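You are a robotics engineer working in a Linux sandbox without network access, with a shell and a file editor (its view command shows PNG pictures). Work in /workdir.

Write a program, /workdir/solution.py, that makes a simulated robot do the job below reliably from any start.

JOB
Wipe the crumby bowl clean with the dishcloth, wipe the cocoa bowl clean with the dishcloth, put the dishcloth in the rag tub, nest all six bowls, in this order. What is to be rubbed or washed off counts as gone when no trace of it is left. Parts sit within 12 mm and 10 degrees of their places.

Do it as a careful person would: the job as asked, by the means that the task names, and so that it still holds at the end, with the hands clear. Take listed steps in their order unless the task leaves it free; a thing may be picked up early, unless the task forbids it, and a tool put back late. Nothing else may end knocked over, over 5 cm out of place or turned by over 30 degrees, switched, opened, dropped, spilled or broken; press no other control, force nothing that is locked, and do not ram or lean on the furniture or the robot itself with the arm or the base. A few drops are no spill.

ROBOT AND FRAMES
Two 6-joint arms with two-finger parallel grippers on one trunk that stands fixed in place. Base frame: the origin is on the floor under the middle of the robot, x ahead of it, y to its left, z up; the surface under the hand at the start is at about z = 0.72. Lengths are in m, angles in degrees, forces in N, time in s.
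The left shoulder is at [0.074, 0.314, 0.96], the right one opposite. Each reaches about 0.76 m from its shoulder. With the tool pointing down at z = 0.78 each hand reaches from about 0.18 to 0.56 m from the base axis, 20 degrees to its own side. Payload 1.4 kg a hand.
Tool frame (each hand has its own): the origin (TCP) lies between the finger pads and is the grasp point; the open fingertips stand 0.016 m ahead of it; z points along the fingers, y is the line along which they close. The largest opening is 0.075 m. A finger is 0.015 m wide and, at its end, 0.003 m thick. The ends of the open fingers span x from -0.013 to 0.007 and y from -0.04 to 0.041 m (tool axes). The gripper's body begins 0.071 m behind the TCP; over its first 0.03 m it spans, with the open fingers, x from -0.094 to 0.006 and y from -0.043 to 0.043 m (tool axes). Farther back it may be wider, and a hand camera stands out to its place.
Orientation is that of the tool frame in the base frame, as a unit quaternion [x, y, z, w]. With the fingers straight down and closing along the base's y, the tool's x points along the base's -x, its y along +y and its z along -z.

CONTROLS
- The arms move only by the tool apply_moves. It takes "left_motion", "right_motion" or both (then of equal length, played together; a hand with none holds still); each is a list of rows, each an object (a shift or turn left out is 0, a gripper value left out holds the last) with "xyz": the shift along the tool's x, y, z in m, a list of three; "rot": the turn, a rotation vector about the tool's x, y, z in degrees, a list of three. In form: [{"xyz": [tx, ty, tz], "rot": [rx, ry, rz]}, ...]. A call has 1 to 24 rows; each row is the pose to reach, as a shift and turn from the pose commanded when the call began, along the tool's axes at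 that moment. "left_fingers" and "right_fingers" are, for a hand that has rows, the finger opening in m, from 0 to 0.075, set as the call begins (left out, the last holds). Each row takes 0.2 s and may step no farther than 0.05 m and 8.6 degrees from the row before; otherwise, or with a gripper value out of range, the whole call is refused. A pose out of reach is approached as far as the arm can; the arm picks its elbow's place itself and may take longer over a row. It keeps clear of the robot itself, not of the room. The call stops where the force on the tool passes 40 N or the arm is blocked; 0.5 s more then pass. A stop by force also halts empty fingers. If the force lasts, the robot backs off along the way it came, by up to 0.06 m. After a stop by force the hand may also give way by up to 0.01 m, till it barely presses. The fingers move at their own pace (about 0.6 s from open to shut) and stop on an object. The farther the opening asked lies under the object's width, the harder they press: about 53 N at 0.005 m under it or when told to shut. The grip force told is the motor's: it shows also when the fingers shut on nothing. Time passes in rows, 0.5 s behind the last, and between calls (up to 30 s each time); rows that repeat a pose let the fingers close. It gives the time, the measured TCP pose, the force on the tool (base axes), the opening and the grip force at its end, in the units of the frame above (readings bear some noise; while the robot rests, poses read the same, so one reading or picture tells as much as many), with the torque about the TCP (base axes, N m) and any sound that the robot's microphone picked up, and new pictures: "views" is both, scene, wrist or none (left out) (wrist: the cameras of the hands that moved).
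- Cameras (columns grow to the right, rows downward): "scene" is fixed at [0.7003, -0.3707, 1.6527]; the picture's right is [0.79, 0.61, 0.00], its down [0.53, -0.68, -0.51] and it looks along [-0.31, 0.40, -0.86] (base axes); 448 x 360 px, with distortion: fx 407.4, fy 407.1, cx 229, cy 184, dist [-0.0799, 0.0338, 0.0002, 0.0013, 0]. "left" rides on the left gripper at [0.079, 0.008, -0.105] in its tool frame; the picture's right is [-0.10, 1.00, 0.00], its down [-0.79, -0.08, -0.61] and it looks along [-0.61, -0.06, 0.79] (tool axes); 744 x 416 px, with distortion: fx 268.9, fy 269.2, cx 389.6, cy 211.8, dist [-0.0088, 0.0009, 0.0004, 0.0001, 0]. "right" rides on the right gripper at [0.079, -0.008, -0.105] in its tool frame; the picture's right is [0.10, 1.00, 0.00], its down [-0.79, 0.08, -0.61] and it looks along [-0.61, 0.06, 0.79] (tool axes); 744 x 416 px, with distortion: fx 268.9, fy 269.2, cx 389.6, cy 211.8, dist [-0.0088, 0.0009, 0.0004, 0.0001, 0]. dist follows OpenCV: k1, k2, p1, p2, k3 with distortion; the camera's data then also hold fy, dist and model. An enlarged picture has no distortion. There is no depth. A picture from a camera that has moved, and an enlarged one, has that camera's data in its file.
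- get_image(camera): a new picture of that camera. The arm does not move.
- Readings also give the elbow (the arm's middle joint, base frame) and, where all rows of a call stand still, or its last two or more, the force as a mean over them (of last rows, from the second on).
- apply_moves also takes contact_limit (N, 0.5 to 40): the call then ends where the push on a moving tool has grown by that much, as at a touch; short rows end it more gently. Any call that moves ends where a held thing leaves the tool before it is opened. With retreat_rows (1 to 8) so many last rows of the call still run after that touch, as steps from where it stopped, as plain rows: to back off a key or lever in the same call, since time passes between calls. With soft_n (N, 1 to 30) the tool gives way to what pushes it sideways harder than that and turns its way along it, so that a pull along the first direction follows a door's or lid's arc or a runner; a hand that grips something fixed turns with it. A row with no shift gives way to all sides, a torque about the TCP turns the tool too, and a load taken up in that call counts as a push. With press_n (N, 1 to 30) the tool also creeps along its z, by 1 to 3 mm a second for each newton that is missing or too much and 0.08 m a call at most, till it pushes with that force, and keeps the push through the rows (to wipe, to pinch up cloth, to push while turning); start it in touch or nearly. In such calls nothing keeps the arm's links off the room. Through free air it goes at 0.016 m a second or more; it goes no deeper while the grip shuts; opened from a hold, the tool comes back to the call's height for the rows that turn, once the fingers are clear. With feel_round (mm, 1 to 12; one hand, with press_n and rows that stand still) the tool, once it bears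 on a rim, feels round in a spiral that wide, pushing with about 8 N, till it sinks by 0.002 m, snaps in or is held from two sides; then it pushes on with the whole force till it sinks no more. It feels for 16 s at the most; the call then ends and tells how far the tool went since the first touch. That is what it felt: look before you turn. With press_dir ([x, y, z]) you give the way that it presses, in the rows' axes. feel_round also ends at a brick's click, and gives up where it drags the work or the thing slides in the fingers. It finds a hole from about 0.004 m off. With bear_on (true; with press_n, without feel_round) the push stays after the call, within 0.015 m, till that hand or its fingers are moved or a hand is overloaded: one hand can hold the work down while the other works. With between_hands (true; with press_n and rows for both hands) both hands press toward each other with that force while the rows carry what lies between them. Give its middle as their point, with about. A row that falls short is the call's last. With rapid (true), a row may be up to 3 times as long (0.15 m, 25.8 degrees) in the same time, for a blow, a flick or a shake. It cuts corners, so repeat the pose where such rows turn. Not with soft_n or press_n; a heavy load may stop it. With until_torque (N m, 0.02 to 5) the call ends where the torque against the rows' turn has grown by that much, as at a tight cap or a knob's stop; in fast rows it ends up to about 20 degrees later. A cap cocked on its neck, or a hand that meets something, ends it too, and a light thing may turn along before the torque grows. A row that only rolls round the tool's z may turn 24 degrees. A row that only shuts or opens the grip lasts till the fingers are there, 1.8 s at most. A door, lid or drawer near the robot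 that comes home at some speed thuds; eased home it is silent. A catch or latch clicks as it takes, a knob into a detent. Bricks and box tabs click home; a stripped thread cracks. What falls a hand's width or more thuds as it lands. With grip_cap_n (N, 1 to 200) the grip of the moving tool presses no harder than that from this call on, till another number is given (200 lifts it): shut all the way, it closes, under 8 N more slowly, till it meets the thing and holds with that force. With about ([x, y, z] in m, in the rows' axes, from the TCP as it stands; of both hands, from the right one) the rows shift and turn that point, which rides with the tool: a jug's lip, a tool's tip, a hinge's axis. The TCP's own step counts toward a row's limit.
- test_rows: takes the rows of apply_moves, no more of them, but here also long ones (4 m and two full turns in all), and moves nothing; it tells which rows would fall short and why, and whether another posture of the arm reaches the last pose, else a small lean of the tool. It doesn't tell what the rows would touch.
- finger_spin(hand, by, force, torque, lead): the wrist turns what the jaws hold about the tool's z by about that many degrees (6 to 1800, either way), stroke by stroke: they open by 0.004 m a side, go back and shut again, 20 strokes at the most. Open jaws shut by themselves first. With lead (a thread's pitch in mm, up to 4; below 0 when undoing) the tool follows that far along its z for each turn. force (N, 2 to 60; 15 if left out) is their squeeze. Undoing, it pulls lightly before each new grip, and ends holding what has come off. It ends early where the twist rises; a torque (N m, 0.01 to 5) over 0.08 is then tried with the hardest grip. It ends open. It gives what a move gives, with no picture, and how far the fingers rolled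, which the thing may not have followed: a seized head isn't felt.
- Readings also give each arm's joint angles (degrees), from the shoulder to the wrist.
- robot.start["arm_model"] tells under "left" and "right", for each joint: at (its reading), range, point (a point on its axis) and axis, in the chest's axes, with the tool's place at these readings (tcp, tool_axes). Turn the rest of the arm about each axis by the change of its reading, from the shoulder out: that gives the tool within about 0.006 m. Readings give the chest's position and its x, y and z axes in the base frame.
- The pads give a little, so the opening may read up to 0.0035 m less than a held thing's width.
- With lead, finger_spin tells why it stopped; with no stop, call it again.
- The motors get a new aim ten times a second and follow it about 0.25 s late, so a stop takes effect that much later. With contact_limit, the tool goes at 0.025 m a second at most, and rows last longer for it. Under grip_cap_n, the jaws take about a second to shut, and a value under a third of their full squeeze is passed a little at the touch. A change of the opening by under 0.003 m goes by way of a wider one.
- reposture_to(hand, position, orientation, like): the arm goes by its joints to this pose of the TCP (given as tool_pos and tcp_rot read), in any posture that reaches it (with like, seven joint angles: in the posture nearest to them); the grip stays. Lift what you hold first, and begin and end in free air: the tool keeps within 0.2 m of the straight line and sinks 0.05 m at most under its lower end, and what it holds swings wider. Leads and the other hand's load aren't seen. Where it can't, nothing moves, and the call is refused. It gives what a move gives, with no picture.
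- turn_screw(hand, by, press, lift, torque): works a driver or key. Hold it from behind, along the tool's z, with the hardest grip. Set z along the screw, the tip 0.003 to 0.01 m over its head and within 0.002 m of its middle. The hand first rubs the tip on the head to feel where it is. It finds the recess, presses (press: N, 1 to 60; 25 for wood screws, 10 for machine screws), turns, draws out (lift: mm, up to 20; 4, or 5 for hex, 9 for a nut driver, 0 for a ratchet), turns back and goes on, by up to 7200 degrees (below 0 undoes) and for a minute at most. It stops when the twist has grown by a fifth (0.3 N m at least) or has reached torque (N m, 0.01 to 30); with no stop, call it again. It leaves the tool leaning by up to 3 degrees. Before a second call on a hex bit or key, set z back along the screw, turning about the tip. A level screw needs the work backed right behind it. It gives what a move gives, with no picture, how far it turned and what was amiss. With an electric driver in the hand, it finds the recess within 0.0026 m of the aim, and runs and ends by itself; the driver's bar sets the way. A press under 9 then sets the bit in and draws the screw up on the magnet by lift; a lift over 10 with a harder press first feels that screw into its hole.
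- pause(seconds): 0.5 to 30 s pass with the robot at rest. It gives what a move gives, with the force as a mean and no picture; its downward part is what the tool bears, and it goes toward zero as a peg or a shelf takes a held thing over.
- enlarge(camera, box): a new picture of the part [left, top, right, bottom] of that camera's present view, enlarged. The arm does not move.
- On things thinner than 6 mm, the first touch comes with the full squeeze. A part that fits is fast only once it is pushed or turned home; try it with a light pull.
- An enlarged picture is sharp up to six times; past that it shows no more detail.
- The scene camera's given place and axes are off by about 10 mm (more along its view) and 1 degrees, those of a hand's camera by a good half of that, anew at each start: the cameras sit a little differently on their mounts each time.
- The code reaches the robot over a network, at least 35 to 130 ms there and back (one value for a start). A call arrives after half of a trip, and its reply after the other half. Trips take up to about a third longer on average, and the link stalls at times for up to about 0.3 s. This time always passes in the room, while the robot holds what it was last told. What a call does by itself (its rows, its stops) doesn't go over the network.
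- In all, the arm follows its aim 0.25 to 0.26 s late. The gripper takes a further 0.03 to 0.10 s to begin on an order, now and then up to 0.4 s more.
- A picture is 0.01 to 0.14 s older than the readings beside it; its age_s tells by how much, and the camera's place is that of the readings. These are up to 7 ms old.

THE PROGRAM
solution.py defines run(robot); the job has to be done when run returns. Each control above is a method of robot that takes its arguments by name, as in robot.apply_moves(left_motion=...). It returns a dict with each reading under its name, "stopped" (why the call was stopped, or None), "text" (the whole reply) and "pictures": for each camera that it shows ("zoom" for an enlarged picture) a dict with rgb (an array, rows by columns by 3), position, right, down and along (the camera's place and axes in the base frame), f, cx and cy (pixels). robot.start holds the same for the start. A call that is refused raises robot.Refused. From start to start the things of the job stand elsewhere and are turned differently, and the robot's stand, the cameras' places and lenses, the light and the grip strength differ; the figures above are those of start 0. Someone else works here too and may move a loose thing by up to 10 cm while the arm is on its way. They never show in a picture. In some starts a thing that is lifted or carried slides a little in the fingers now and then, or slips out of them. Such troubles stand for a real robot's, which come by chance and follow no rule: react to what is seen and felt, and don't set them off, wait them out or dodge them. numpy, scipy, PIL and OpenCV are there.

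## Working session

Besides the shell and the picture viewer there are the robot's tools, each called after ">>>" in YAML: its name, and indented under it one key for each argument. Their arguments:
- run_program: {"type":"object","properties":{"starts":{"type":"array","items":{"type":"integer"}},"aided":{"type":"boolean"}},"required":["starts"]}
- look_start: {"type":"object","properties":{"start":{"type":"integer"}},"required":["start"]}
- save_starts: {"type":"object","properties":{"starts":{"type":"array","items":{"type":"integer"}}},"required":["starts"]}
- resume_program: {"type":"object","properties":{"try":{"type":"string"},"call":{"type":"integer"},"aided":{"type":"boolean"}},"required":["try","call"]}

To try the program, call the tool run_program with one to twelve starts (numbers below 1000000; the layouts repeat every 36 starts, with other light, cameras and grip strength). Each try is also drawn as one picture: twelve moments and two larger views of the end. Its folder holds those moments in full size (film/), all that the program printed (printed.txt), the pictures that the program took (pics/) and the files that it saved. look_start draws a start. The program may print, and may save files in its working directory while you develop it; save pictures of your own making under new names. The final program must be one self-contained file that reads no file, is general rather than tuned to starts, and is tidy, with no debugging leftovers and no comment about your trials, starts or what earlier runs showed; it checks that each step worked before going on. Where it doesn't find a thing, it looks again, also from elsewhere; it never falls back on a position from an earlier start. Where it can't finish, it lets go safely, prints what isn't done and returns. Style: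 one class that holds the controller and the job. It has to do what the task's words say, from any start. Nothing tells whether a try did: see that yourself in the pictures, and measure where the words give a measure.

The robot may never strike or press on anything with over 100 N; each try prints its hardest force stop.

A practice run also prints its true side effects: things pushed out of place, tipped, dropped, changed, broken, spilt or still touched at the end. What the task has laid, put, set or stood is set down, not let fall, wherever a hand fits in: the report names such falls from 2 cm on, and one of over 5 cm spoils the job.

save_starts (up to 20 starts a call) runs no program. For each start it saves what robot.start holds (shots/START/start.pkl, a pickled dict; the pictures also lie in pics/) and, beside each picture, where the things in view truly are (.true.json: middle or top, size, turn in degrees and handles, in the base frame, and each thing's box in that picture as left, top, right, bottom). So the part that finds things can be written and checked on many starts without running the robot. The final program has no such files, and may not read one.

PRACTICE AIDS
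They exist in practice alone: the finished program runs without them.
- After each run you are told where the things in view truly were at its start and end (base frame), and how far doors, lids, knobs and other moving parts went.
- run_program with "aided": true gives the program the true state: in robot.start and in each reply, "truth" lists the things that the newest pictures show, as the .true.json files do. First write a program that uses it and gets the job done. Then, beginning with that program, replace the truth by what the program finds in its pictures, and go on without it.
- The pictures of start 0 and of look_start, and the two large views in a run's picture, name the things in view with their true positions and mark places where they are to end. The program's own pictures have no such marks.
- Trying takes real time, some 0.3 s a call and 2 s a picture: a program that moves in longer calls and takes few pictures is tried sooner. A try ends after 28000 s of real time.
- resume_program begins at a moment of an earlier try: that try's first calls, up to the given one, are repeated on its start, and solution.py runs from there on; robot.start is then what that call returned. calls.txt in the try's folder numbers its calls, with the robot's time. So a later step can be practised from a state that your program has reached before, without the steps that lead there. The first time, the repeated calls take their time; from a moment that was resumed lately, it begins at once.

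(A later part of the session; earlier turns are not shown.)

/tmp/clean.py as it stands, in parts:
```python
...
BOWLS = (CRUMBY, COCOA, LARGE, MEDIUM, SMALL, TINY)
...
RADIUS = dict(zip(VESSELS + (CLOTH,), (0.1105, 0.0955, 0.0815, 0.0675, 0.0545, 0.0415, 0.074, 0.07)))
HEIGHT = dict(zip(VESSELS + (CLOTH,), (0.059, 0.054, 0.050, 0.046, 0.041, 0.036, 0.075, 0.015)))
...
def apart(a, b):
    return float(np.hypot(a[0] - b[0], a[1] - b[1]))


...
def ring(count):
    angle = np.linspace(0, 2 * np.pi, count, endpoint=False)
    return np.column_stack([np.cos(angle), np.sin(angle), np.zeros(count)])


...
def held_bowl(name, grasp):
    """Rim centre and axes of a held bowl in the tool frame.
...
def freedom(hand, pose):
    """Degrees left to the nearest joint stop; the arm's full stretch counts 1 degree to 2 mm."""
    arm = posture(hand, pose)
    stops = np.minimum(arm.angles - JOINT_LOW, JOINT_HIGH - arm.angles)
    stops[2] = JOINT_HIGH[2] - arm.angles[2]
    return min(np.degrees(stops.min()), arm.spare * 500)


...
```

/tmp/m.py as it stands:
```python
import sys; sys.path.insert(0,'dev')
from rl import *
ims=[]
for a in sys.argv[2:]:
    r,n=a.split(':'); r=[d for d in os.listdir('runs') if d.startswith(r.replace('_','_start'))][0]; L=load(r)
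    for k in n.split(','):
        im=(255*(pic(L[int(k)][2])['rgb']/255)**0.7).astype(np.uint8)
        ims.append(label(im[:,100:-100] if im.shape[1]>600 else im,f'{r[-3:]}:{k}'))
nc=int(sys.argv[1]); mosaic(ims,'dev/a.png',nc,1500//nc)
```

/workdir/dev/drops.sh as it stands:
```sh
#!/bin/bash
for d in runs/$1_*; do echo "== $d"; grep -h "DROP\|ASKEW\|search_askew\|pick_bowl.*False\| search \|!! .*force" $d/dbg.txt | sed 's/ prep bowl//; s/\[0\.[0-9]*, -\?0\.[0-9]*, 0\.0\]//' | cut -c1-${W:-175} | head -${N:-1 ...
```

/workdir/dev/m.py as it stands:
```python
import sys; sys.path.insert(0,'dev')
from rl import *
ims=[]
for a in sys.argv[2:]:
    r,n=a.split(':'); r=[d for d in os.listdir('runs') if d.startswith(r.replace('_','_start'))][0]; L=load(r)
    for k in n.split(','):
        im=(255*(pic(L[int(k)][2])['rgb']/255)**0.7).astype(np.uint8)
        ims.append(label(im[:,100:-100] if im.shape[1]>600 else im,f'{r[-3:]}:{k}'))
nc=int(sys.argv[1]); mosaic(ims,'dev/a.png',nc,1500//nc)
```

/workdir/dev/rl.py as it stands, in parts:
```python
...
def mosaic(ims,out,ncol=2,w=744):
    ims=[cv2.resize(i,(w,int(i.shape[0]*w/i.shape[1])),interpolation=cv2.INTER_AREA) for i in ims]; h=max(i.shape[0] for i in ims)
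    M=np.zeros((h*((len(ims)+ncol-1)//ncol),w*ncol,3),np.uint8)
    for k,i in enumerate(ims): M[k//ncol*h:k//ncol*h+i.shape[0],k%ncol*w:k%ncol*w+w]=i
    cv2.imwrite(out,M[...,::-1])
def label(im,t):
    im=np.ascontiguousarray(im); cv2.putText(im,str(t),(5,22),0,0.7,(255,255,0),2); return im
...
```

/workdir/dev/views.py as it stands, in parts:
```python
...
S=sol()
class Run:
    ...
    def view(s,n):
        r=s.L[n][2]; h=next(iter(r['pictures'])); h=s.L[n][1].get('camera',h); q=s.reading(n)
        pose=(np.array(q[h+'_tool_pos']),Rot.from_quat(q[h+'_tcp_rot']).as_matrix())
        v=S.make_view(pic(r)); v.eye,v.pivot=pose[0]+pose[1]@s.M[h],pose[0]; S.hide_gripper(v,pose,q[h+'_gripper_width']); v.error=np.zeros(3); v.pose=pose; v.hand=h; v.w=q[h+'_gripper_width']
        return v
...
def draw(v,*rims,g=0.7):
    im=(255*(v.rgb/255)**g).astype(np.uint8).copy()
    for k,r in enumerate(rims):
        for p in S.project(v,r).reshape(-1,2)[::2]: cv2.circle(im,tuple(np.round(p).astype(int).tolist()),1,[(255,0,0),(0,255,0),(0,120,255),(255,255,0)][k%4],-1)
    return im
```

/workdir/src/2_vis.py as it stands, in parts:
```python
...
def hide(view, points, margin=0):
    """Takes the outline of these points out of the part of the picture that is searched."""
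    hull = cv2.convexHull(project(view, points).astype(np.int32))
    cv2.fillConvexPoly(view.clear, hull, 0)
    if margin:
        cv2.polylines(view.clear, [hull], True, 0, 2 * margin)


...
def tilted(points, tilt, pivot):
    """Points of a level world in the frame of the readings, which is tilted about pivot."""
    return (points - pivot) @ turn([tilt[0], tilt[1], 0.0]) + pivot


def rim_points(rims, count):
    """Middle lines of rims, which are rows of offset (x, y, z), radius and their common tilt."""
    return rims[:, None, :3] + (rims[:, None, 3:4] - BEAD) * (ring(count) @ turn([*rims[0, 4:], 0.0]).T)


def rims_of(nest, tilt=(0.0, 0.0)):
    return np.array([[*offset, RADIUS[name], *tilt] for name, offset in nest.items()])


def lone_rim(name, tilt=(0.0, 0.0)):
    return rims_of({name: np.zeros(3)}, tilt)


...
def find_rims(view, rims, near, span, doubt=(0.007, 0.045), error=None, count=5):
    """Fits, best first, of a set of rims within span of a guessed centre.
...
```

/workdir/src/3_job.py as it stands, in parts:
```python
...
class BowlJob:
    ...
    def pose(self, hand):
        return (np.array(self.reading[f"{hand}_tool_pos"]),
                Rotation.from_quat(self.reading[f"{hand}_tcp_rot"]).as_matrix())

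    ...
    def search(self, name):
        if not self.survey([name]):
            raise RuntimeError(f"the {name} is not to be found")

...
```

>>> run_program:
  starts: [192,193,195,196,197,198,199,236]
  aided: true

```text
start 192: the program ran to its end; ended at 331 s after 230 calls; force stops 0; side effects: none; picture: runs/037_start192/film.png
truly, at the start (base frame, m): dishcloth middle [0.315, -0.298, 0.725]; crumby bowl middle [0.463, 0.09, 0.75], turned -90.0 degrees; cocoa bowl middle [0.324, -0.126, 0.747], turned -93.0 degrees; rag tub top [0.578, -0.209, 0.724], turned -112.0 degrees; prep bowl middle [0.392, 0.293, 0.745], turned -84.0 degrees; prep bowl middle [0.673, 0.264, 0.743], turned 13.0 degrees; prep bowl middle [0.383, 0.479, 0.74], turned 60.0 degrees; prep bowl middle [0.27, 0.068, 0.738], turned -103.0 degrees; rag tub middle [0.578, -0.209, 0.758], turned -112.0 degrees
truly, at the end (base frame, m): dishcloth middle [0.315, -0.298, 0.725]; crumby bowl middle [0.488, 0.081, 0.75], turned -92.0 degrees; cocoa bowl middle [0.486, 0.081, 0.749], turned -99.0 degrees; rag tub top [0.578, -0.209, 0.724], turned -112.0 degrees; prep bowl middle [0.489, 0.082, 0.749], turned -100.0 degrees; prep bowl middle [0.488, 0.086, 0.749], turned 14.0 degrees; prep bowl middle [0.488, 0.082, 0.749], turned 28.0 degrees; prep bowl middle [0.492, 0.083, 0.749], turned -139.0 degrees; pastry box lid flap middle [0.42, -0.591, 0.721], turned to 0.0 degrees (shut 90.0, open 0.0); pastry box left lid wing middle [0.329, -0.684, 0.721], turned to 0.0 degrees (shut 90.0, open 0.0)
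truly, parts that move: pastry box lid flap turns from 90 (shut) to 0 (open) degrees: 0 at the start, 0 to 0 on the way, 0 at the end; pastry box left lid wing turns from 90 (shut) to 0 (open) degrees: 0 at the start, 0 to 0 on the way, 0 at the end
nest True

start 193: the program ran to its end; ended at 448 s after 280 calls; force stops 0; side effects: none; picture: runs/037_start193/film.png
truly, at the start (base frame, m): dishcloth middle [0.415, -0.398, 0.725]; crumby bowl middle [0.563, -0.01, 0.75], turned -90.0 degrees; cocoa bowl middle [0.429, -0.235, 0.747], turned -90.0 degrees; rag tub top [0.677, -0.32, 0.724], turned -65.0 degrees; prep bowl middle [0.42, 0.18, 0.745], turned -90.0 degrees; prep bowl middle [0.68, 0.344, 0.743], turned -82.0 degrees; prep bowl middle [0.453, 0.354, 0.74], turned 35.0 degrees; prep bowl middle [0.371, -0.051, 0.738], turned -94.0 degrees; rag tub middle [0.677, -0.32, 0.758], turned -65.0 degrees
truly, at the end (base frame, m): dishcloth middle [0.415, -0.398, 0.725]; crumby bowl middle [0.617, 0.027, 0.75], turned -84.0 degrees; cocoa bowl middle [0.616, 0.028, 0.749], turned -87.0 degrees; rag tub top [0.677, -0.32, 0.724], turned -65.0 degrees; prep bowl middle [0.612, 0.028, 0.749], turned -68.0 degrees; prep bowl middle [0.612, 0.029, 0.749], turned -62.0 degrees; prep bowl middle [0.608, 0.033, 0.749], turned -6.0 degrees; prep bowl middle [0.625, 0.03, 0.762], turned -78.0 degrees
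nest True

start 195: the program ran to its end; ended at 131 s after 104 calls; force stops 0; side effects: none; picture: runs/037_start195/film.png
truly, at the start (base frame, m): dishcloth middle [0.265, -0.298, 0.725]; crumby bowl middle [0.413, 0.09, 0.75], turned -90.0 degrees; cocoa bowl middle [0.264, -0.125, 0.747], turned -93.0 degrees; rag tub top [0.513, -0.143, 0.724], turned -67.0 degrees; prep bowl middle [0.316, 0.339, 0.745], turned -90.0 degrees; prep bowl middle [0.511, 0.351, 0.743], turned 100.0 degrees; prep bowl middle [0.305, 0.496, 0.74], turned -177.0 degrees; prep bowl middle [0.228, 0.092, 0.738], turned -75.0 degrees; rag tub middle [0.513, -0.143, 0.758], turned -67.0 degrees
truly, at the end (base frame, m): dishcloth middle [0.265, -0.298, 0.725]; crumby bowl middle [0.412, 0.09, 0.75], turned -91.0 degrees; cocoa bowl middle [0.407, 0.09, 0.749], turned -134.0 degrees; rag tub top [0.513, -0.143, 0.724], turned -67.0 degrees; prep bowl middle [0.411, 0.092, 0.749], turned -139.0 degrees; prep bowl middle [0.415, 0.094, 0.749], turned 79.0 degrees; prep bowl middle [0.413, 0.094, 0.749], turned 156.0 degrees; prep bowl middle [0.415, 0.093, 0.749], turned 0.0 degrees; pastry box lid flap middle [0.37, -0.591, 0.721], turned to 0.0 degrees (shut 90.0, open 0.0); pastry box left lid wing middle [0.279, -0.684, 0.721], turned to 0.0 degrees (shut 90.0, open 0.0); rag tub middle [0.513, -0.143, 0.758], turned -67.0 degrees; pastry box lid middle [0.37, -0.686, 0.721], turned to 0.0 degrees (shut 90.0, open 0.0)
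truly, parts that move: pastry box lid flap turns from 90 (shut) to 0 (open) degrees: 0 at the start, 0 to 0 on the way, 0 at the end; pastry box left lid wing turns from 90 (shut) to 0 (open) degrees: 0 at the start, 0 to 0 on the way, 0 at the end; pastry box lid turns from 90 (shut) to 0 (open) degrees: 0 at the start, 0 to 0 on the way, 0 at the end
nest True

start 196: the program ran to its end; ended at 422 s after 295 calls; force stops 1, the hardest at 40 N; side effects: none; picture: runs/037_start196/film.png
truly, at the start (base frame, m): dishcloth middle [0.315, -0.348, 0.725]; crumby bowl middle [0.463, 0.04, 0.75], turned -90.0 degrees; cocoa bowl middle [0.329, -0.173, 0.747], turned -89.0 degrees; rag tub top [0.567, -0.241, 0.724], turned -82.0 degrees; prep bowl middle [0.338, 0.242, 0.745], turned -94.0 degrees; prep bowl middle [0.614, 0.302, 0.743], turned 117.0 degrees; prep bowl middle [0.301, 0.428, 0.74], turned 99.0 degrees; prep bowl middle [0.28, 0.057, 0.738], turned -68.0 degrees; rag tub middle [0.567, -0.241, 0.758], turned -82.0 degrees
truly, at the end (base frame, m): dishcloth middle [0.315, -0.348, 0.725]; crumby bowl middle [0.528, 0.083, 0.75], turned -86.0 degrees; cocoa bowl middle [0.528, 0.09, 0.749], turned -131.0 degrees; rag tub top [0.567, -0.241, 0.724], turned -82.0 degrees; prep bowl middle [0.524, 0.094, 0.749], turned -42.0 degrees; prep bowl middle [0.524, 0.088, 0.749], turned 47.0 degrees; prep bowl middle [0.528, 0.086, 0.749], turned 32.0 degrees; prep bowl middle [0.531, 0.085, 0.749], turned -37.0 degrees; pastry box lid flap middle [0.42, -0.641, 0.721], turned to 0.0 degrees (shut 90.0, open 0.0); rag tub middle [0.567, -0.241, 0.758], turned -82.0 degrees
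truly, parts that move: pastry box lid flap turns from 90 (shut) to 0 (open) degrees: 0 at the start, 0 to 0 on the way, 0 at the end
nest True

start 197: the program ran to its end; ended at 293 s after 202 calls; force stops 0; side effects: none; picture: runs/037_start197/film.png
truly, at the start (base frame, m): dishcloth middle [0.265, -0.448, 0.725]; crumby bowl middle [0.413, -0.06, 0.75], turned -90.0 degrees; cocoa bowl middle [0.282, -0.26, 0.747], turned -90.0 degrees; rag tub top [0.493, -0.35, 0.724], turned -115.0 degrees; prep bowl middle [0.269, 0.149, 0.745], turned -93.0 degrees; prep bowl middle [0.549, 0.166, 0.743], turned -78.0 degrees; prep bowl middle [0.344, 0.335, 0.74], turned 71.0 degrees; prep bowl middle [0.23, -0.071, 0.738], turned -113.0 degrees; rag tub middle [0.493, -0.35, 0.758], turned -115.0 degrees; empty tray trolley middle [0.45, 0.77, 0.937], turned 0.0 degrees
truly, at the end (base frame, m): dishcloth middle [0.265, -0.448, 0.725]; crumby bowl middle [0.572, -0.012, 0.75], turned -63.0 degrees; cocoa bowl middle [0.572, -0.008, 0.749], turned -99.0 degrees; rag tub top [0.493, -0.35, 0.724], turned -115.0 degrees; prep bowl middle [0.569, -0.007, 0.749], turned -148.0 degrees; prep bowl middle [0.567, -0.007, 0.749], turned -63.0 degrees; prep bowl middle [0.57, -0.011, 0.749], turned 34.0 degrees; prep bowl middle [0.574, -0.013, 0.749], turned -33.0 degrees; rag tub middle [0.493, -0.35, 0.758], turned -115.0 degrees
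truly, parts that move: pastry box lid flap turns from 90 (shut) to 0 (open) degrees: 0 at the start, 0 to 0 on the way, 0 at the end
nest True

start 198: the program ran to its end; ended at 411 s after 262 calls; force stops 0; side effects: none; picture: runs/037_start198/film.png
truly, at the start (base frame, m): dishcloth middle [0.365, -0.348, 0.725]; crumby bowl middle [0.513, 0.04, 0.75], turned -90.0 degrees; cocoa bowl middle [0.376, -0.181, 0.747], turned -92.0 degrees; rag tub top [0.633, -0.264, 0.724], turned -51.0 degrees; prep bowl middle [0.368, 0.252, 0.745], turned -88.0 degrees; prep bowl middle [0.74, 0.214, 0.743], turned 147.0 degrees; prep bowl middle [0.559, 0.406, 0.74], turned -162.0 degrees; prep bowl middle [0.322, 0.025, 0.738], turned -104.0 degrees; rag tub middle [0.633, -0.264, 0.758], turned -51.0 degrees
truly, at the end (base frame, m): dishcloth middle [0.365, -0.348, 0.725]; crumby bowl middle [0.519, 0.037, 0.75], turned -91.0 degrees; cocoa bowl middle [0.52, 0.037, 0.749], turned -90.0 degrees; rag tub top [0.633, -0.264, 0.724], turned -51.0 degrees; prep bowl middle [0.523, 0.039, 0.749], turned -155.0 degrees; prep bowl middle [0.522, 0.041, 0.749], turned 153.0 degrees; prep bowl middle [0.52, 0.037, 0.749], turned -174.0 degrees; prep bowl middle [0.524, 0.037, 0.749], turned -138.0 degrees
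truly, parts that move: pastry box lid flap turns from 90 (shut) to 0 (open) degrees: 0 at the start, 0 to 0 on the way, 0 at the end
nest True

start 199: the program ran to its end; ended at 434 s after 314 calls; force stops 0; side effects: none; picture: runs/037_start199/film.png
truly, at the start (base frame, m): dishcloth middle [0.315, -0.398, 0.725]; crumby bowl middle [0.463, -0.01, 0.75], turned -90.0 degrees; cocoa bowl middle [0.332, -0.21, 0.747], turned -90.0 degrees; rag tub top [0.588, -0.331, 0.724], turned -128.0 degrees; prep bowl middle [0.306, 0.199, 0.745], turned -91.0 degrees; prep bowl middle [0.574, 0.288, 0.743], turned 162.0 degrees; prep bowl middle [0.307, 0.371, 0.74], turned -10.0 degrees; prep bowl middle [0.289, -0.031, 0.738], turned -80.0 degrees; rag tub middle [0.588, -0.331, 0.758], turned -128.0 degrees; empty tray trolley middle [0.5, 0.82, 0.937], turned 0.0 degrees
truly, at the end (base frame, m): dishcloth middle [0.315, -0.398, 0.725]; crumby bowl middle [0.557, 0.146, 0.75], turned -98.0 degrees; cocoa bowl middle [0.56, 0.146, 0.749], turned -156.0 degrees; rag tub top [0.588, -0.331, 0.724], turned -128.0 degrees; prep bowl middle [0.558, 0.15, 0.749], turned -165.0 degrees; prep bowl middle [0.553, 0.148, 0.749], turned 155.0 degrees; prep bowl middle [0.548, 0.149, 0.749], turned -64.0 degrees; prep bowl middle [0.554, 0.149, 0.749], turned -87.0 degrees
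truly, parts that move: pastry box lid flap turns from 90 (shut) to 0 (open) degrees: 0 at the start, 0 to 0 on the way, 0 at the end
nest True

start 236: the program ran to its end; ended at 406 s after 271 calls; force stops 0; side effects: none; picture: runs/037_start236/film.png
truly, at the start (base frame, m): dishcloth middle [0.315, -0.398, 0.725]; crumby bowl middle [0.463, -0.01, 0.75], turned -90.0 degrees; cocoa bowl middle [0.319, -0.231, 0.747], turned -92.0 degrees; rag tub top [0.554, -0.258, 0.724], turned -124.0 degrees; prep bowl middle [0.317, 0.185, 0.745], turned -93.0 degrees; prep bowl middle [0.683, 0.168, 0.743], turned 120.0 degrees; prep bowl middle [0.431, 0.372, 0.74], turned -28.0 degrees; prep bowl middle [0.259, -0.049, 0.738], turned -84.0 degrees; rag tub middle [0.554, -0.258, 0.758], turned -124.0 degrees
truly, at the end (base frame, m): dishcloth middle [0.315, -0.398, 0.725]; crumby bowl middle [0.477, -0.01, 0.75], turned -87.0 degrees; cocoa bowl middle [0.48, -0.005, 0.749], turned -106.0 degrees; rag tub top [0.554, -0.258, 0.724], turned -124.0 degrees; prep bowl middle [0.479, -0.001, 0.749], turned -89.0 degrees; prep bowl middle [0.477, -0.007, 0.749], turned 114.0 degrees; prep bowl middle [0.478, -0.012, 0.749], turned 2.0 degrees; prep bowl middle [0.478, -0.009, 0.749], turned -110.0 degrees; rag tub middle [0.554, -0.258, 0.758], turned -124.0 degrees
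truly, parts that move: pastry box lid flap turns from 90 (shut) to 0 (open) degrees: 0 at the start, 0 to 0 on the way, 0 at the end
nest True
```

```bash
cd /workdir; W=170 N=30 dev/drops.sh 037 | grep -v "DROP.* -1\.\] tilt 0\|DROP.*w 0.00[3-9]"; echo; tail -32 runs/037_start193/dbg.txt | grep -v " move " | cut -c1-230; grep -B8 -A3 "!!.*force" runs/037_start196/dbg.txt | cut -c1-200
```

```text
== runs/037_start192
137 DROP small 0.09 [-30.  82.  48.] tilt 9 w 0.0001
   ASKEW [0.459, 0.156, 0.813]t7s0.66 [0.496, 0.076, 0.819]t23s0.32
142-146 t200 search_askew left small -> True perch[53.6, 7.5, 0.1] at TRUE[0.458, 0.163, 0.798] t9 
187 DROP tiny 0.095 [-95.  -7.  47.] tilt 10 w 0.0
   ASKEW [0.413, 0.053, 0.813]t9s0.42 [0.436, 0.01, 0.788]t66s0.36
   ASKEW [0.413, 0.055, 0.806]t8s0.57 [0.506, 0.053, 0.755]t25s0.34
193-201 t286 search_askew right tiny -> True perch[52.5, 0.8, 7.8] at TRUE[0.393, 0.074, 0.797] t10 
== runs/037_start193
86 DROP medium 0.059 [ 1. 37. 22.] tilt 45 w 0.0002
   ASKEW [0.6, 0.026, 0.794]t14s0.34 [0.607, 0.081, 0.832]t20s0.30
   ASKEW [0.612, 0.052, 0.796]t47s0.54 [0.577, 0.061, 0.819]t44s0.44
92-102 t155 search_askew left medium -> False perch at[0.628, 0.085, 0.0] TRUE[0.618, 0.064, 0.772] t45 
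   ASKEW [0.613, 0.053, 0.79]t45s0.58 [0.579, 0.063, 0.817]t42s0.40
   ASKEW [0.604, 0.065, 0.82]t10s0.40 [0.624, 0.086, 0.796]t60s0.36
107-117 t197 search_askew left medium -> True perch[26.0, 44.8, -7.9] at TRUE[0.618, 0.064, 0.772] t45 
185 DROP small 0.126 [-73. 139. -10.] tilt 0 w 0.0
225 DROP tiny 0.066 [-59.  -2.  40.] tilt 8 w 0.0
   ASKEW [0.562, 0.029, 0.81]t8s0.71 [0.662, 0.031, 0.81]t33s0.32
231-235 t364 search_askew left tiny -> True perch[56.3, 1.2, 8.0] at TRUE[0.558, 0.025, 0.79] t8 
== runs/037_start195
== runs/037_start196
135 !! stopped in row 5 (left hand): the force on the tool passed its limit at 40 N (the readings are from after the stop); the commanded pose is now the measured one
142-147 t196 pick_bowl medium left 2.356 1 0.436 -> False 
199 DROP small 0.111 [-76. 127.   6.] tilt 37 w 0.0
   ASKEW [0.451, 0.206, 0.774]t36s0.53 [0.52, 0.092, 0.801]t11s0.37
   ASKEW [0.45, 0.206, 0.77]t35s0.44 [0.535, 0.113, 0.784]t39s0.34
204-212 t298 search_askew left small -> True perch[10.8, -31.8, -14.9] at TRUE[0.452, 0.211, 0.756] t37 
252 DROP tiny 0.087 [-75.  -3.  43.] tilt 11 w 0.0
   ASKEW [0.454, 0.065, 0.815]t11s0.56 [0.528, 0.085, 0.792]t25s0.27
   ASKEW [0.453, 0.067, 0.814]t12s0.45 [0.541, 0.032, 0.771]t36s0.24
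257-265 t382 search_askew left tiny -> True perch[60.1, -2.3, 11.7] at TRUE[0.453, 0.08, 0.793] t11 
== runs/037_start197
112 DROP medium 0.051 [-6. 13.  1.] tilt 3 w 0.0
166 DROP tiny 0.056 [-54.   6.  39.] tilt 9 w 0.0001
   ASKEW [0.522, -0.0, 0.806]t8s0.63 [0.612, -0.08, 0.782]t40s0.40
172-176 t251 search_askew left tiny -> True perch[51.9, 2.1, 7.7] at TRUE[0.518, -0.006, 0.789] t9 
== runs/037_start198
82-87 t141 pick_bowl large right 4.189 -1 0.506 -> False 
112-118 t185 pick_bowl medium left 3.142 1 0.559 -> False 
132 DROP medium 0.108 [71. 73. 52.] tilt 0 w 0.0
   ASKEW [0.591, 0.116, 0.821]t0s0.72 [0.509, 0.017, 0.799]t20s0.35
137-141 t223 search_askew left medium -> True perch[57.3, 0.4, -0.2] at TRUE[0.59, 0.11, 0.802] t0 
217 DROP tiny 0.104 [-148.   -4.  -12.] tilt 0 w 0.0002
   ASKEW [0.371, 0.041, 0.746]t9s0.61 [0.498, 0.12, 0.806]t43s0.27
   ASKEW [0.37, 0.042, 0.755]t2s0.74 [0.496, 0.041, 0.793]t41s0.28
222-230 t358 search_askew left tiny -> False perch at[0.37, 0.042, 0.0] TRUE[0.371, 0.033, 0.738] t0 
== runs/037_start199
115 DROP large 0.131 [-151.   22.   22.] tilt 44 w 0.0
   ASKEW [0.393, 0.169, 0.791]t42s0.73 [0.526, 0.114, 0.816]t22s0.20
122-126 t167 search_askew left large -> True perch[22.6, -6.0, -41.5] at TRUE[0.406, 0.168, 0.772] t44 
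116-126 t167 pick_bowl large left 2.618 1 0.506 -> False 
225 DROP small 0.101 [-82.  59.  50.] tilt 0 w 0.0
   ASKEW [0.48, 0.199, 0.813]t2s0.84 [0.482, 0.12, 0.792]t60s0.30
230-234 t319 search_askew left small -> True perch[54.1, -0.2, -1.9] at TRUE[0.475, 0.205, 0.8] t0 
273 DROP tiny 0.057 [-9. -4. 11.] tilt 40 w 0.0
   ASKEW [0.556, 0.14, 0.777]t40s0.74 [0.527, 0.119, 0.819]t63s0.35
278-282 t391 search_askew left tiny -> True perch[22.8, -11.0, 38.7] at TRUE[0.548, 0.142, 0.761] t40 
== runs/037_start236
29-29 t48 search_askew right crumby bowl -> False perch at[0.464, -0.013, 0.0] TRUE[0.483, -0.004, 0.75] t0 
29-38 t60 search crumby bowl -> None 
148 DROP small 0.057 [-3. 29. 16.] tilt 42 w 0.0
   ASKEW [0.481, -0.03, 0.79]t22s0.30 [0.467, -0.015, 0.802]t14s0.28
   ASKEW [0.471, 0.004, 0.788]t42s0.48 [0.469, -0.06, 0.821]t42s0.35
153-161 t231 search_askew left small -> False perch at[0.473, 0.037, 0.0] TRUE[0.474, 0.019, 0.766] t42 
   ASKEW [0.472, 0.005, 0.785]t42s0.44 [0.46, 0.028, 0.816]t20s0.37
   ASKEW [0.473, 0.004, 0.784]t41s0.65 [0.459, -0.052, 0.781]t37s0.31
165-173 t260 search_askew left small -> True perch[24.9, 39.9, 10.0] at TRUE[0.474, 0.019, 0.766] t42 
215 DROP tiny 0.103 [-100.  -27.   47.] tilt 0 w 0.0
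   ASKEW [0.386, -0.049, 0.804]t3s0.41 [0.443, -0.005, 0.817]t19s0.24
   ASKEW [0.384, -0.049, 0.813]t2s0.72 [0.411, -0.042, 0.769]t34s0.35
220-228 t348 search_askew right tiny -> True perch[58.7, 0.1, -2.3] at TRUE[0.377, -0.037, 0.797] t0 

253-253 t391 sight_held left -> None p[-7.7, 1.7, 2.5] a[30.6, -0.1] w0.0071 F53.9
253-253 t391 seat_pose left -> fit[621.2, 29.9, 773.9] tilt[-1.3, -2.0] s0.79 v0.51 err[4.2, 2.9, -3.6]
257-258 t396 let_go left 0.016 -> None TRUE [0.617, 0.027] [-1, 1, -1]t0 [-5, 1, -1]t0 [-5, 2, -1]t0 [-2, 0, -1]t0 [3, 2, 1]t4
253-260 t399 set_down left -> None TRUE [0.617, 0.027] [-1, 1, -1]t0 [-5, 1, -1]t0 [-5, 2, -1]t0 [-5, 3, -1]t0 [-1, 5, -1]t0
245-260 t399 seat left -> True 
235-260 t399 transfer tiny prep bowl -> True 
262-262 t400 read_nest tiny prep bowl 0.670 -> True [-1, 2] [-6, 2] [-5, 3] [-6, 4] [-2, 7] TRUE [0.617, 0.027] [-1, 1, -1]t0 [-5, 1, -1]t0 [-5, 2, -1]t0 [-5, 3, -1]t0 [-1, 5, -1]t0
265-265 t408 sight_nest -> fit[595.0, 45.4, 769.4] tilt[0.8, -4.0] s0.48 v0.66 err[-22.0, 18.4, -8.1] E-5,-1.1,-1.7
262-271 t416 nudge tiny prep bowl -> None TRUE [0.617, 0.027] [-1, 1, -1]t0 [-5, 1, -1]t0 [-5, 2, -1]t0 [-9, 6, -1]t0 [8, 3, 12]t51
273-273 t419 read_nest tiny prep bowl 0.670 -> False [-1, 2] [-6, 2] [-5, 3] [-6, 4] [-2, 7] TRUE [0.617, 0.027] [-1, 1, -1]t0 [-5, 1, -1]t0 [-5, 2, -1]t0 [-9, 6, -1]t0 [8, 3, 12]t51
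276-276 t430 read_nest tiny prep bowl 0.590 -> False [-1, 2] [-6, 2] [-5, 3] [-6, 4] [-2, 7] TRUE [0.617, 0.027] [-1, 1, -1]t0 [-5, 1, -1]t0 [-5, 2, -1]t0 [-9, 6, -1]t0 [8, 3, 12]t51
276-276 t430 sight_nest -> fit[618.8, 28.9, 772.6] tilt[-0.9, -1.7] s0.70 v0.95 err[1.8, 1.9, -4.9] E-5,-1.0,-1.7
279-279 t441 read_nest tiny prep bowl 0.510 -> False [-1, 2] [-6, 2] [-5, 3] [-6, 4] [-2, 7] TRUE [0.617, 0.027] [-1, 1, -1]t0 [-5, 1, -1]t0 [-5, 2, -1]t0 [-9, 6, -1]t0 [8, 3, 12]t51
260-279 t441 sits_in_nest tiny prep bowl -> True [-1, 2] [-6, 2] [-5, 3] [-6, 4] [-2, 7] TRUE [0.617, 0.027] [-1, 1, -1]t0 [-5, 1, -1]t0 [-5, 2, -1]t0 [-9, 6, -1]t0 [8, 3, 12]t51
cpu 97
130-131 t174 move left -> False err[9.3, -3.5, 10.5] z0.8628 w0.0027 
130-131 t174 carry left -> False 
132-132 t174 sight_held left -> None p[-11.2, -0.6, -3.4] a[-27.8, 4.7] w0.0027 F52.4
131-132 t174 secure left -> False 
132-133 t177 move left -> False err[-50.5, -133.9, -13.4] z0.9244 w0.002 
132-133 t177 carry left -> False 
133-134 t179 move left -> True err[0.8, -0.1, -1.1] z0.9367 w0.002 
133-134 t179 carry left -> True 
135 !! stopped in row 5 (left hand): the force on the tool passed its limit at 40 N (the readings are from after the stop); the commanded pose is now the measured one
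134-135 t181 move left -> False err[-2.8, 0.4, 10.1] z0.8609 w0.002 
135-136 t183 move left -> True err[37.9, -12.6, 53.5] z0.8338 w0.0025 
137 !! stopped in row 4 (left hand): the held thing left the tool; the commanded pose is now the measured one
```

```bash
cd /workdir && export OMP_NUM_THREADS=1 && cat dev/views.py; python dev/m.py 3 037_193:262,265,273; cat runs/0{16,17,19,20,21,22,30,31,32,34,36,37}_*/dbg.txt | grep -A1 "sight_nest" | grep sight_nest | python -c "
import sys,re,numpy as np
R=[]
for l in sys.stdin:
    m=re.search(r's(-?[\d.]+) v([\d.]+) err(\[.*?\])',l)
    if m: e=eval(m[3]); R.append((float(m[1]),float(m[2]),np.hypot(*e[:2])))
R=np.array(R); print(len(R))
for lo,hi in ((.45,.5),(.5,.55),(.55,.6),(.6,.7),(.7,2)):
    k=(R[:,0]>=lo)&(R[:,0]<hi); print(lo,k.sum(),np.round(np.percentile(R[k,2],[50,90,100])))
"
```

```text
"""calibrated views of a logged run"""
import sys,re; sys.path.insert(0,'dev')
from rl import *
from scipy.spatial.transform import Rotation as Rot
S=sol()
class Run:
    def __init__(s,run):
        s.L=load(run); s.dbg=open(f'runs/{run}/dbg.txt').read().split('\n'); s.M={}
        for line in s.dbg:
            m=re.match(r'\S+ \S+ calibrate (\w+) -> None (.*)',line)
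            if m: s.M[m[1]]=np.array(eval(m[2]))/1000
    def reading(s,n):
        while 'left_tool_pos' not in s.L[n][2]: n-=1
        return s.L[n][2]
    def view(s,n):
        r=s.L[n][2]; h=next(iter(r['pictures'])); h=s.L[n][1].get('camera',h); q=s.reading(n)
        pose=(np.array(q[h+'_tool_pos']),Rot.from_quat(q[h+'_tcp_rot']).as_matrix())
        v=S.make_view(pic(r)); v.eye,v.pivot=pose[0]+pose[1]@s.M[h],pose[0]; S.hide_gripper(v,pose,q[h+'_gripper_width']); v.error=np.zeros(3); v.pose=pose; v.hand=h; v.w=q[h+'_gripper_width']
        return v
    def truth(s,n):
        T={}
        for _,_,r in s.L[:n+1]:
            for t in r.get('truth') or []:
                if 'centre' in t and ('bowl' in t['name'] or 'tub' in t['name']): T[min(S.VESSELS,key=lambda k:abs(2*S.RADIUS[k]-t['size'][0]))]=t
        return T
def draw(v,*rims,g=0.7):
    im=(255*(v.rgb/255)**g).astype(np.uint8).copy()
    for k,r in enumerate(rims):
        for p in S.project(v,r).reshape(-1,2)[::2]: cv2.circle(im,tuple(np.round(p).astype(int).tolist()),1,[(255,0,0),(0,255,0),(0,120,255),(255,255,0)][k%4],-1)
    return im
1053
0.45 8 [21. 29. 31.]
0.5 14 [14. 28. 31.]
0.55 33 [11. 21. 31.]
0.6 228 [ 7. 16. 22.]
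0.7 770 [ 6. 13. 35.]
```

View /workdir/dev/a.png

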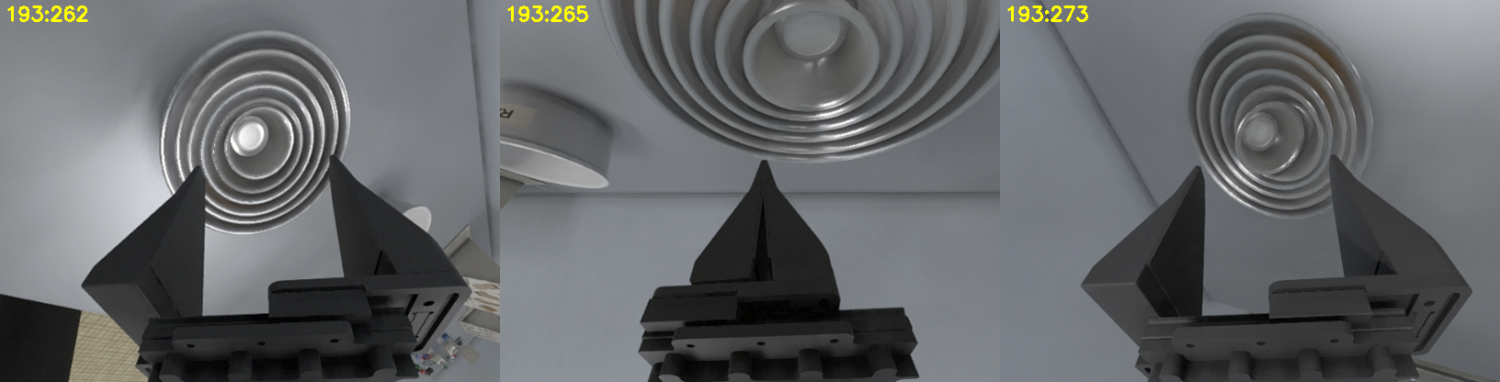

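```bash
cd /workdir && export OMP_NUM_THREADS=1 && cat > dev/t_sn.py <<'E'
import sys,re,time; sys.path.insert(0,'dev')
from views import *
def cases(run,hi):
    if not os.path.exists(f'runs/{run}/dbg.txt'): return []
    dbg=open(f'runs/{run}/dbg.txt').read().split('\n'); out=[]; offs=[]; E=np.zeros(3); held=None; last=None
    for i,line in enumerate(dbg):
        m=re.match(r'(\d+)-(\d+) t\d+ (\w+) ',line)
        if not m: continue
        n=int(m[2])
        if m[3]=='read_nest': offs=[eval(x) for x in re.findall(r'\[-?\d+, -?\d+\]',line.split('TRUE')[0])]
        if m[3]=='sight_held':
            g=re.search(r'p(\[.*?\]) a(\[.*?\])',line); held=(n,np.r_[np.array(eval(g[1]))/1000,np.radians(eval(g[2]))])
        if m[3]=='sight_nest':
            g=re.search(r'fit(\[.*?\]) tilt(\[.*?\]) s([\d.]+) v([\d.]+) err(\[.*?\])',line)
            if g and float(g[3])<hi:
                out.append(dict(run=run,n=n,offs=offs,c=np.array(eval(g[1]))/1000,s=float(g[3]),err=np.array(eval(g[5])),held=held[1] if held and held[0]==n else None,
                                E=np.array(eval(line.split(' E')[-1]))*[.001,np.pi/180,np.pi/180]))
    return out
def prep(c):
    R=Run(c['run']); v=R.view(c['n']); v.error=c['E']
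    nest={S.CRUMBY:np.zeros(3)}
    for k,o in enumerate(c['offs'],1): b=S.BOWLS[k]; nest[b]=np.r_[np.array(o)/1000,S.HEIGHT[b]-S.HEIGHT[S.CRUMBY]+k*S.SHEET]
    if c['held'] is not None:
        name=S.BOWLS[len(nest)]; centre,axes=S.held_bowl(name,c['held'])
        body=[S.ring(24)*S.RADIUS[name]*sh-S.UP*S.HEIGHT[name]*d for sh,d in ((1,0),(.82,.55),(.57,1))]
        S.hide(v,v.pose[0]+(centre+np.vstack(body)@axes.T)@v.pose[1].T,margin=3)
    T=c['c']-c['err']/1000
    return v,nest,T
if __name__=='__main__':
  C=[c for r in sorted(os.listdir('runs')) if r[:3] in sys.argv[2:] for c in cases(r,float(sys.argv[1]))]
  ims=[]
  for c in C:
    v,nest,T=prep(c); rims=S.rims_of(nest)
    F=S.find_rims(v,rims,T,0.04,count=16)
    f=F[0]; print(c['run'],c['n'],len(nest),'held' if c['held'] is not None else 'free',f"was s{c['s']} {np.round(c['err'])} | now s{f.score:.2f} v{f.seen:.2f} {np.round((f.centre-T)*1000)} moved {S.apart(f.centre,c['c'])*1000:.0f}")
    ims.append(label(draw(v,*S.tilted(f.centre+S.rim_points(rims,100),f.tilt,v.pivot)),f"{c['run'][-3:]}:{c['n']} {f.score:.2f}"))
  mosaic(ims[:24],'dev/a.png',4,420)
E
python dev/t_sn.py 0.55 016 017 019 020 021 022 030 031 032 034 036 037
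```

```text
loads[ WARN:0@0.688] global loadsave.cpp:275 findDecoder imread_(''): can't open/read file: check file path/integrity
Traceback (most recent call last):
  File "/workdir/dev/t_sn.py", line 33, in <module>
    v,nest,T=prep(c); rims=S.rims_of(nest)
             ~~~~^^^
  File "/workdir/dev/t_sn.py", line 20, in prep
    R=Run(c['run']); v=R.view(c['n']); v.error=c['E']
                       ~~~~~~^^^^^^^^
  File "/workdir/dev/views.py", line 18, in view
    v=S.make_view(pic(r)); v.eye,v.pivot=pose[0]+pose[1]@s.M[h],pose[0]; S.hide_gripper(v,pose,q[h+'_gripper_width']); v.error=np.zeros(3); v.pose=pose; v.hand=h; v.w=q[h+'_gripper_width']
                  ~~~^^^
  File "/workdir/dev/rl.py", line 21, in pic
    c=c or next(iter(r['pictures'])); p=r['pictures'][c]; return dict(p,rgb=cv2.imread(p['file'])[...,::-1].copy())
                                                                            ~~~~~~~~~~~~~~~~~~~~~^^^^^^^^^^
TypeError: 'NoneType' object is not subscriptable
```

View /workdir/dev/a.png

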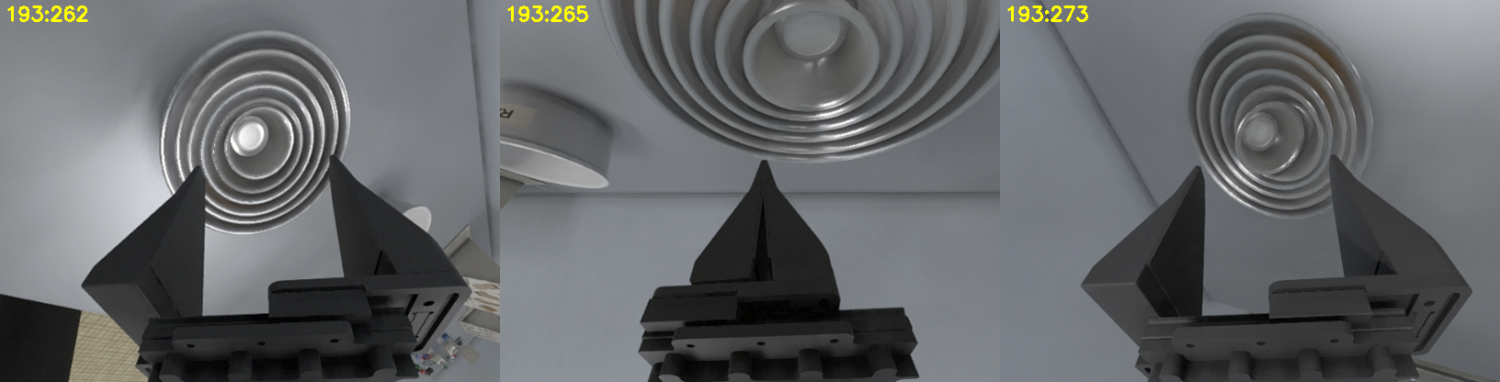

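```bash
cd /workdir && export OMP_NUM_THREADS=1 && sed -i "s#if not os.path.exists(f'runs/{run}/dbg.txt'): return \[\]#if not os.path.exists(f'runs/{run}/dbg.txt') or len(glob.glob(f'runs/{run}/pics/*.png'))<10: return []#" dev/t_sn.py && python dev/t_sn.py 0.55 016 017 019 020 021 022 030 031 032 034 036 037; df -h /workdir | tail -1
```

```text
loads
030_start146 140 2 free was s0.5 [ -6. -14.  18.] | now s0.46 v0.85 [ -7. -37. -17.] moved 24
031_start20 102 1 free was s0.52 [10. -2. -1.] | now s0.62 v0.87 [  3. -21.  -7.] moved 20
031_start218 158 2 free was s0.48 [ 18. -12.  -5.] | now s0.51 v0.89 [ 18. -12. -12.] moved 0
031_start218 195 3 held was s0.51 [ 10. -23.  -8.] | now s0.46 v0.43 [  7. -24. -12.] moved 3
031_start218 215 3 free was s0.47 [-10. -26.  -9.] | now s0.49 v0.86 [-14. -45. -21.] moved 20
031_start218 260 4 free was s0.48 [-10. -29.  -3.] | now s0.54 v0.88 [ -3. -10.  15.] moved 21
031_start218 263 5 free was s0.53 [ -9. -11.   9.] | now s0.52 v0.73 [ -8. -11.  10.] moved 0
031_start74 147 2 free was s0.53 [ -2. -16.  13.] | now s0.65 v0.81 [ -2. -17.  14.] moved 0
031_start74 156 3 free was s0.54 [-5.  2.  5.] | now s0.69 v0.82 [-9.  1.  6.] moved 3
034_start182 91 2 held was s0.49 [ -0. -18.   9.] | now s0.49 v0.43 [ -1. -16.  11.] moved 2
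034_start182 104 2 held was s0.47 [ 2. -9.  2.] | now s0.57 v0.34 [-14.  -8.  20.] moved 16
034_start187 80 2 free was s0.53 [ -4. -18. -11.] | now s0.69 v0.87 [ 1. -3.  3.] moved 16
036_start193 80 2 held was s0.46 [ -3.  -3. -14.] | now s0.46 v0.34 [ 9.  4. -8.] moved 14
037_start193 265 6 free was s0.48 [-22.  18.  -8.] | now s0.51 v0.65 [-27.  16.  -6.] moved 6
037_start199 48 1 held was s0.52 [ 6. -2. -4.] | now s0.48 v0.42 [ 6.  1. -2.] moved 3
/dev/vda        252G  4.3G   77G   6% /
```

View /workdir/dev/a.png

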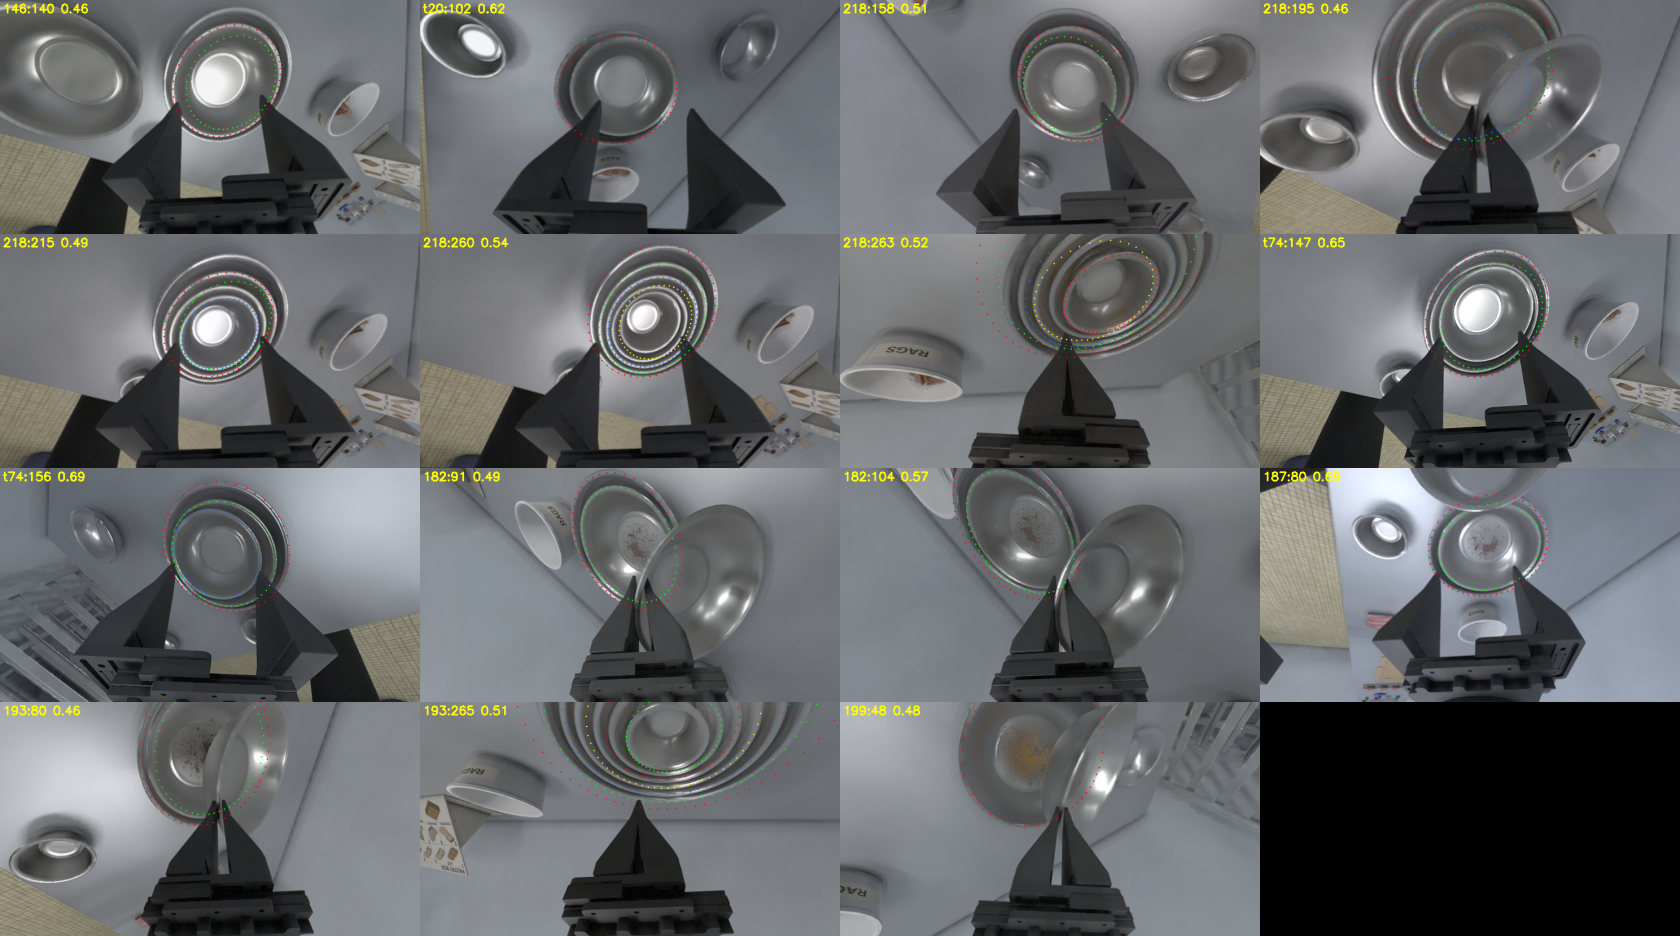

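```bash
cd /workdir && export OMP_NUM_THREADS=1 && cat > /tmp/t1.py <<'E'
import sys; sys.path.insert(0,'dev'); sys.argv=['x']
from t_sn import *
c=[c for c in cases('037_start193',.55) if c['n']==265][0]
v,nest,T=prep(c); rims=S.rims_of(nest); print(v.hand,v.pose[0],v.eye,S.freedom(v.hand,v.pose), v.pose[1][:,2])
for doubt in (.007,.012,.02):
    for f in S.find_rims(v,rims,T,0.03,(doubt,.045),count=5)[:3]: print(doubt,f"{f.score:.2f} v{f.seen:.2f}",np.round((f.centre-T)*1000),np.degrees(f.tilt).round(1))
for nm in (S.TINY,S.SMALL):
  for f in S.find_rims(v,S.lone_rim(nm),T+nest[nm],0.03)[:3]: print(nm,f"{f.score:.2f} v{f.seen:.2f}",np.round((f.centre-T-nest[nm])*1000),np.degrees(f.tilt).round(1))
E
python /tmp/t1.py
for r in 032 034 036 037; do cat runs/${r}_*/dbg.txt | grep -v " move " | grep -B1 " nudge " | grep sight_nest | sed 's/.*tilt/tilt/' ; done | sort -t s -k2 | head -20
```

```text
loads
left [0.5991 0.0208 0.8231] [0.48750718 0.06241264 0.87824233] 1.9338653225023927 [ 0.44837822 -0.21913312 -0.86656659]
0.007 0.50 v0.66 [-27.  15.  -6.] [-0.8 -4.2]
0.007 0.49 v0.66 [-25.  17.  -7.] [-0.1 -4.1]
0.007 0.49 v0.66 [-24.  17.  -7.] [ 0.  -4.4]
0.012 0.50 v0.66 [-27.  15.  -6.] [-0.9 -4.2]
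0.012 0.49 v0.67 [-25.  17.  -7.] [-0. -4.]
0.012 0.49 v0.64 [-24.  17.  -7.] [ 0.1 -4.3]
0.02 0.72 v0.68 [ -9.   5. -26.] [-3.3 -5.2]
0.02 0.50 v0.66 [-25.  16.  -7.] [-0.2 -4.2]
0.02 0.49 v0.64 [-24.  17.  -7.] [ 0.2 -4.3]
tiny prep bowl 0.87 v0.72 [-42.   9.   7.] [-3.4 -5. ]
tiny prep bowl 0.70 v0.84 [-11.   5. -25.] [-3. -4.]
tiny prep bowl 0.67 v0.77 [-34.  15.   2.] [ 0.9 -3.9]
small prep bowl 0.90 v0.70 [-32.  10.   1.] [-3.5 -5.6]
small prep bowl 0.75 v0.70 [-30.   1.  -9.] [-3.4 -0.3]
small prep bowl 0.75 v0.72 [-24.  17.  -9.] [-1.1 -1.9]
tilt[0.8, -4.0] s0.48 v0.66 err[-22.0, 18.4, -8.1] E-5,-1.1,-1.7
tilt[-1.3, -7.1] s0.56 v0.66 err[24.8, 9.4, -5.7] E4,-2.6,-2.9
tilt[1.8, 4.2] s0.56 v0.73 err[1.3, -4.0, 9.4] E0,-1.9,4.7
tilt[1.4, -3.1] s0.59 v0.70 err[8.3, 1.3, -9.3] E0,-0.7,-1.0
tilt[3.0, 5.5] s0.63 v0.49 err[4.7, -18.8, 22.1] E1,0.5,3.5
tilt[1.6, -2.4] s0.63 v0.67 err[-0.0, 7.4, -0.6] E1,0.8,-3.0
tilt[3.7, -1.3] s0.64 v0.47 err[1.7, -4.4, 6.9] E5,3.0,0.7
tilt[-1.5, -4.4] s0.66 v0.67 err[4.6, 8.3, -4.1] E-3,-1.2,-3.7
tilt[0.6, 3.0] s0.68 v0.72 err[-0.8, -22.0, 12.3] E5,-1.6,3.5
tilt[0.5, 0.2] s0.74 v0.48 err[-4.4, 0.9, 1.1] E-1,1.1,-1.2
tilt[-1.3, -2.2] s0.74 v0.60 err[3.2, 0.9, -4.0] E-4,-1.4,-2.1
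tilt[-1.6, -1.8] s0.74 v0.73 err[-0.6, -1.9, -4.1] E-5,-1.2,-1.7
tilt[0.4, -5.4] s0.76 v0.67 err[7.0, 2.9, -1.4] E-0,0.2,-4.1
tilt[-1.6, 3.6] s0.76 v0.77 err[1.2, 12.9, 12.5] E14,-1.8,4.0
tilt[-2.1, 4.4] s0.77 v0.72 err[-0.7, 6.8, 14.5] E13,-2.3,3.9
tilt[4.1, -2.6] s0.78 v0.80 err[8.9, -6.7, 0.5] E-1,3.9,-2.7
tilt[3.8, -2.7] s0.79 v0.74 err[4.9, -5.7, -1.9] E-5,3.9,-3.5
tilt[1.0, -2.4] s0.81 v0.75 err[-5.0, 7.2, -0.4] E0,1.0,-2.8
tilt[-1.0, -1.2] s0.81 v0.75 err[1.0, -0.9, -0.1] E-0,-0.4,-1.0
tilt[0.5, 1.6] s0.81 v0.78 err[0.6, 5.9, 3.8] E4,-0.1,1.6
```

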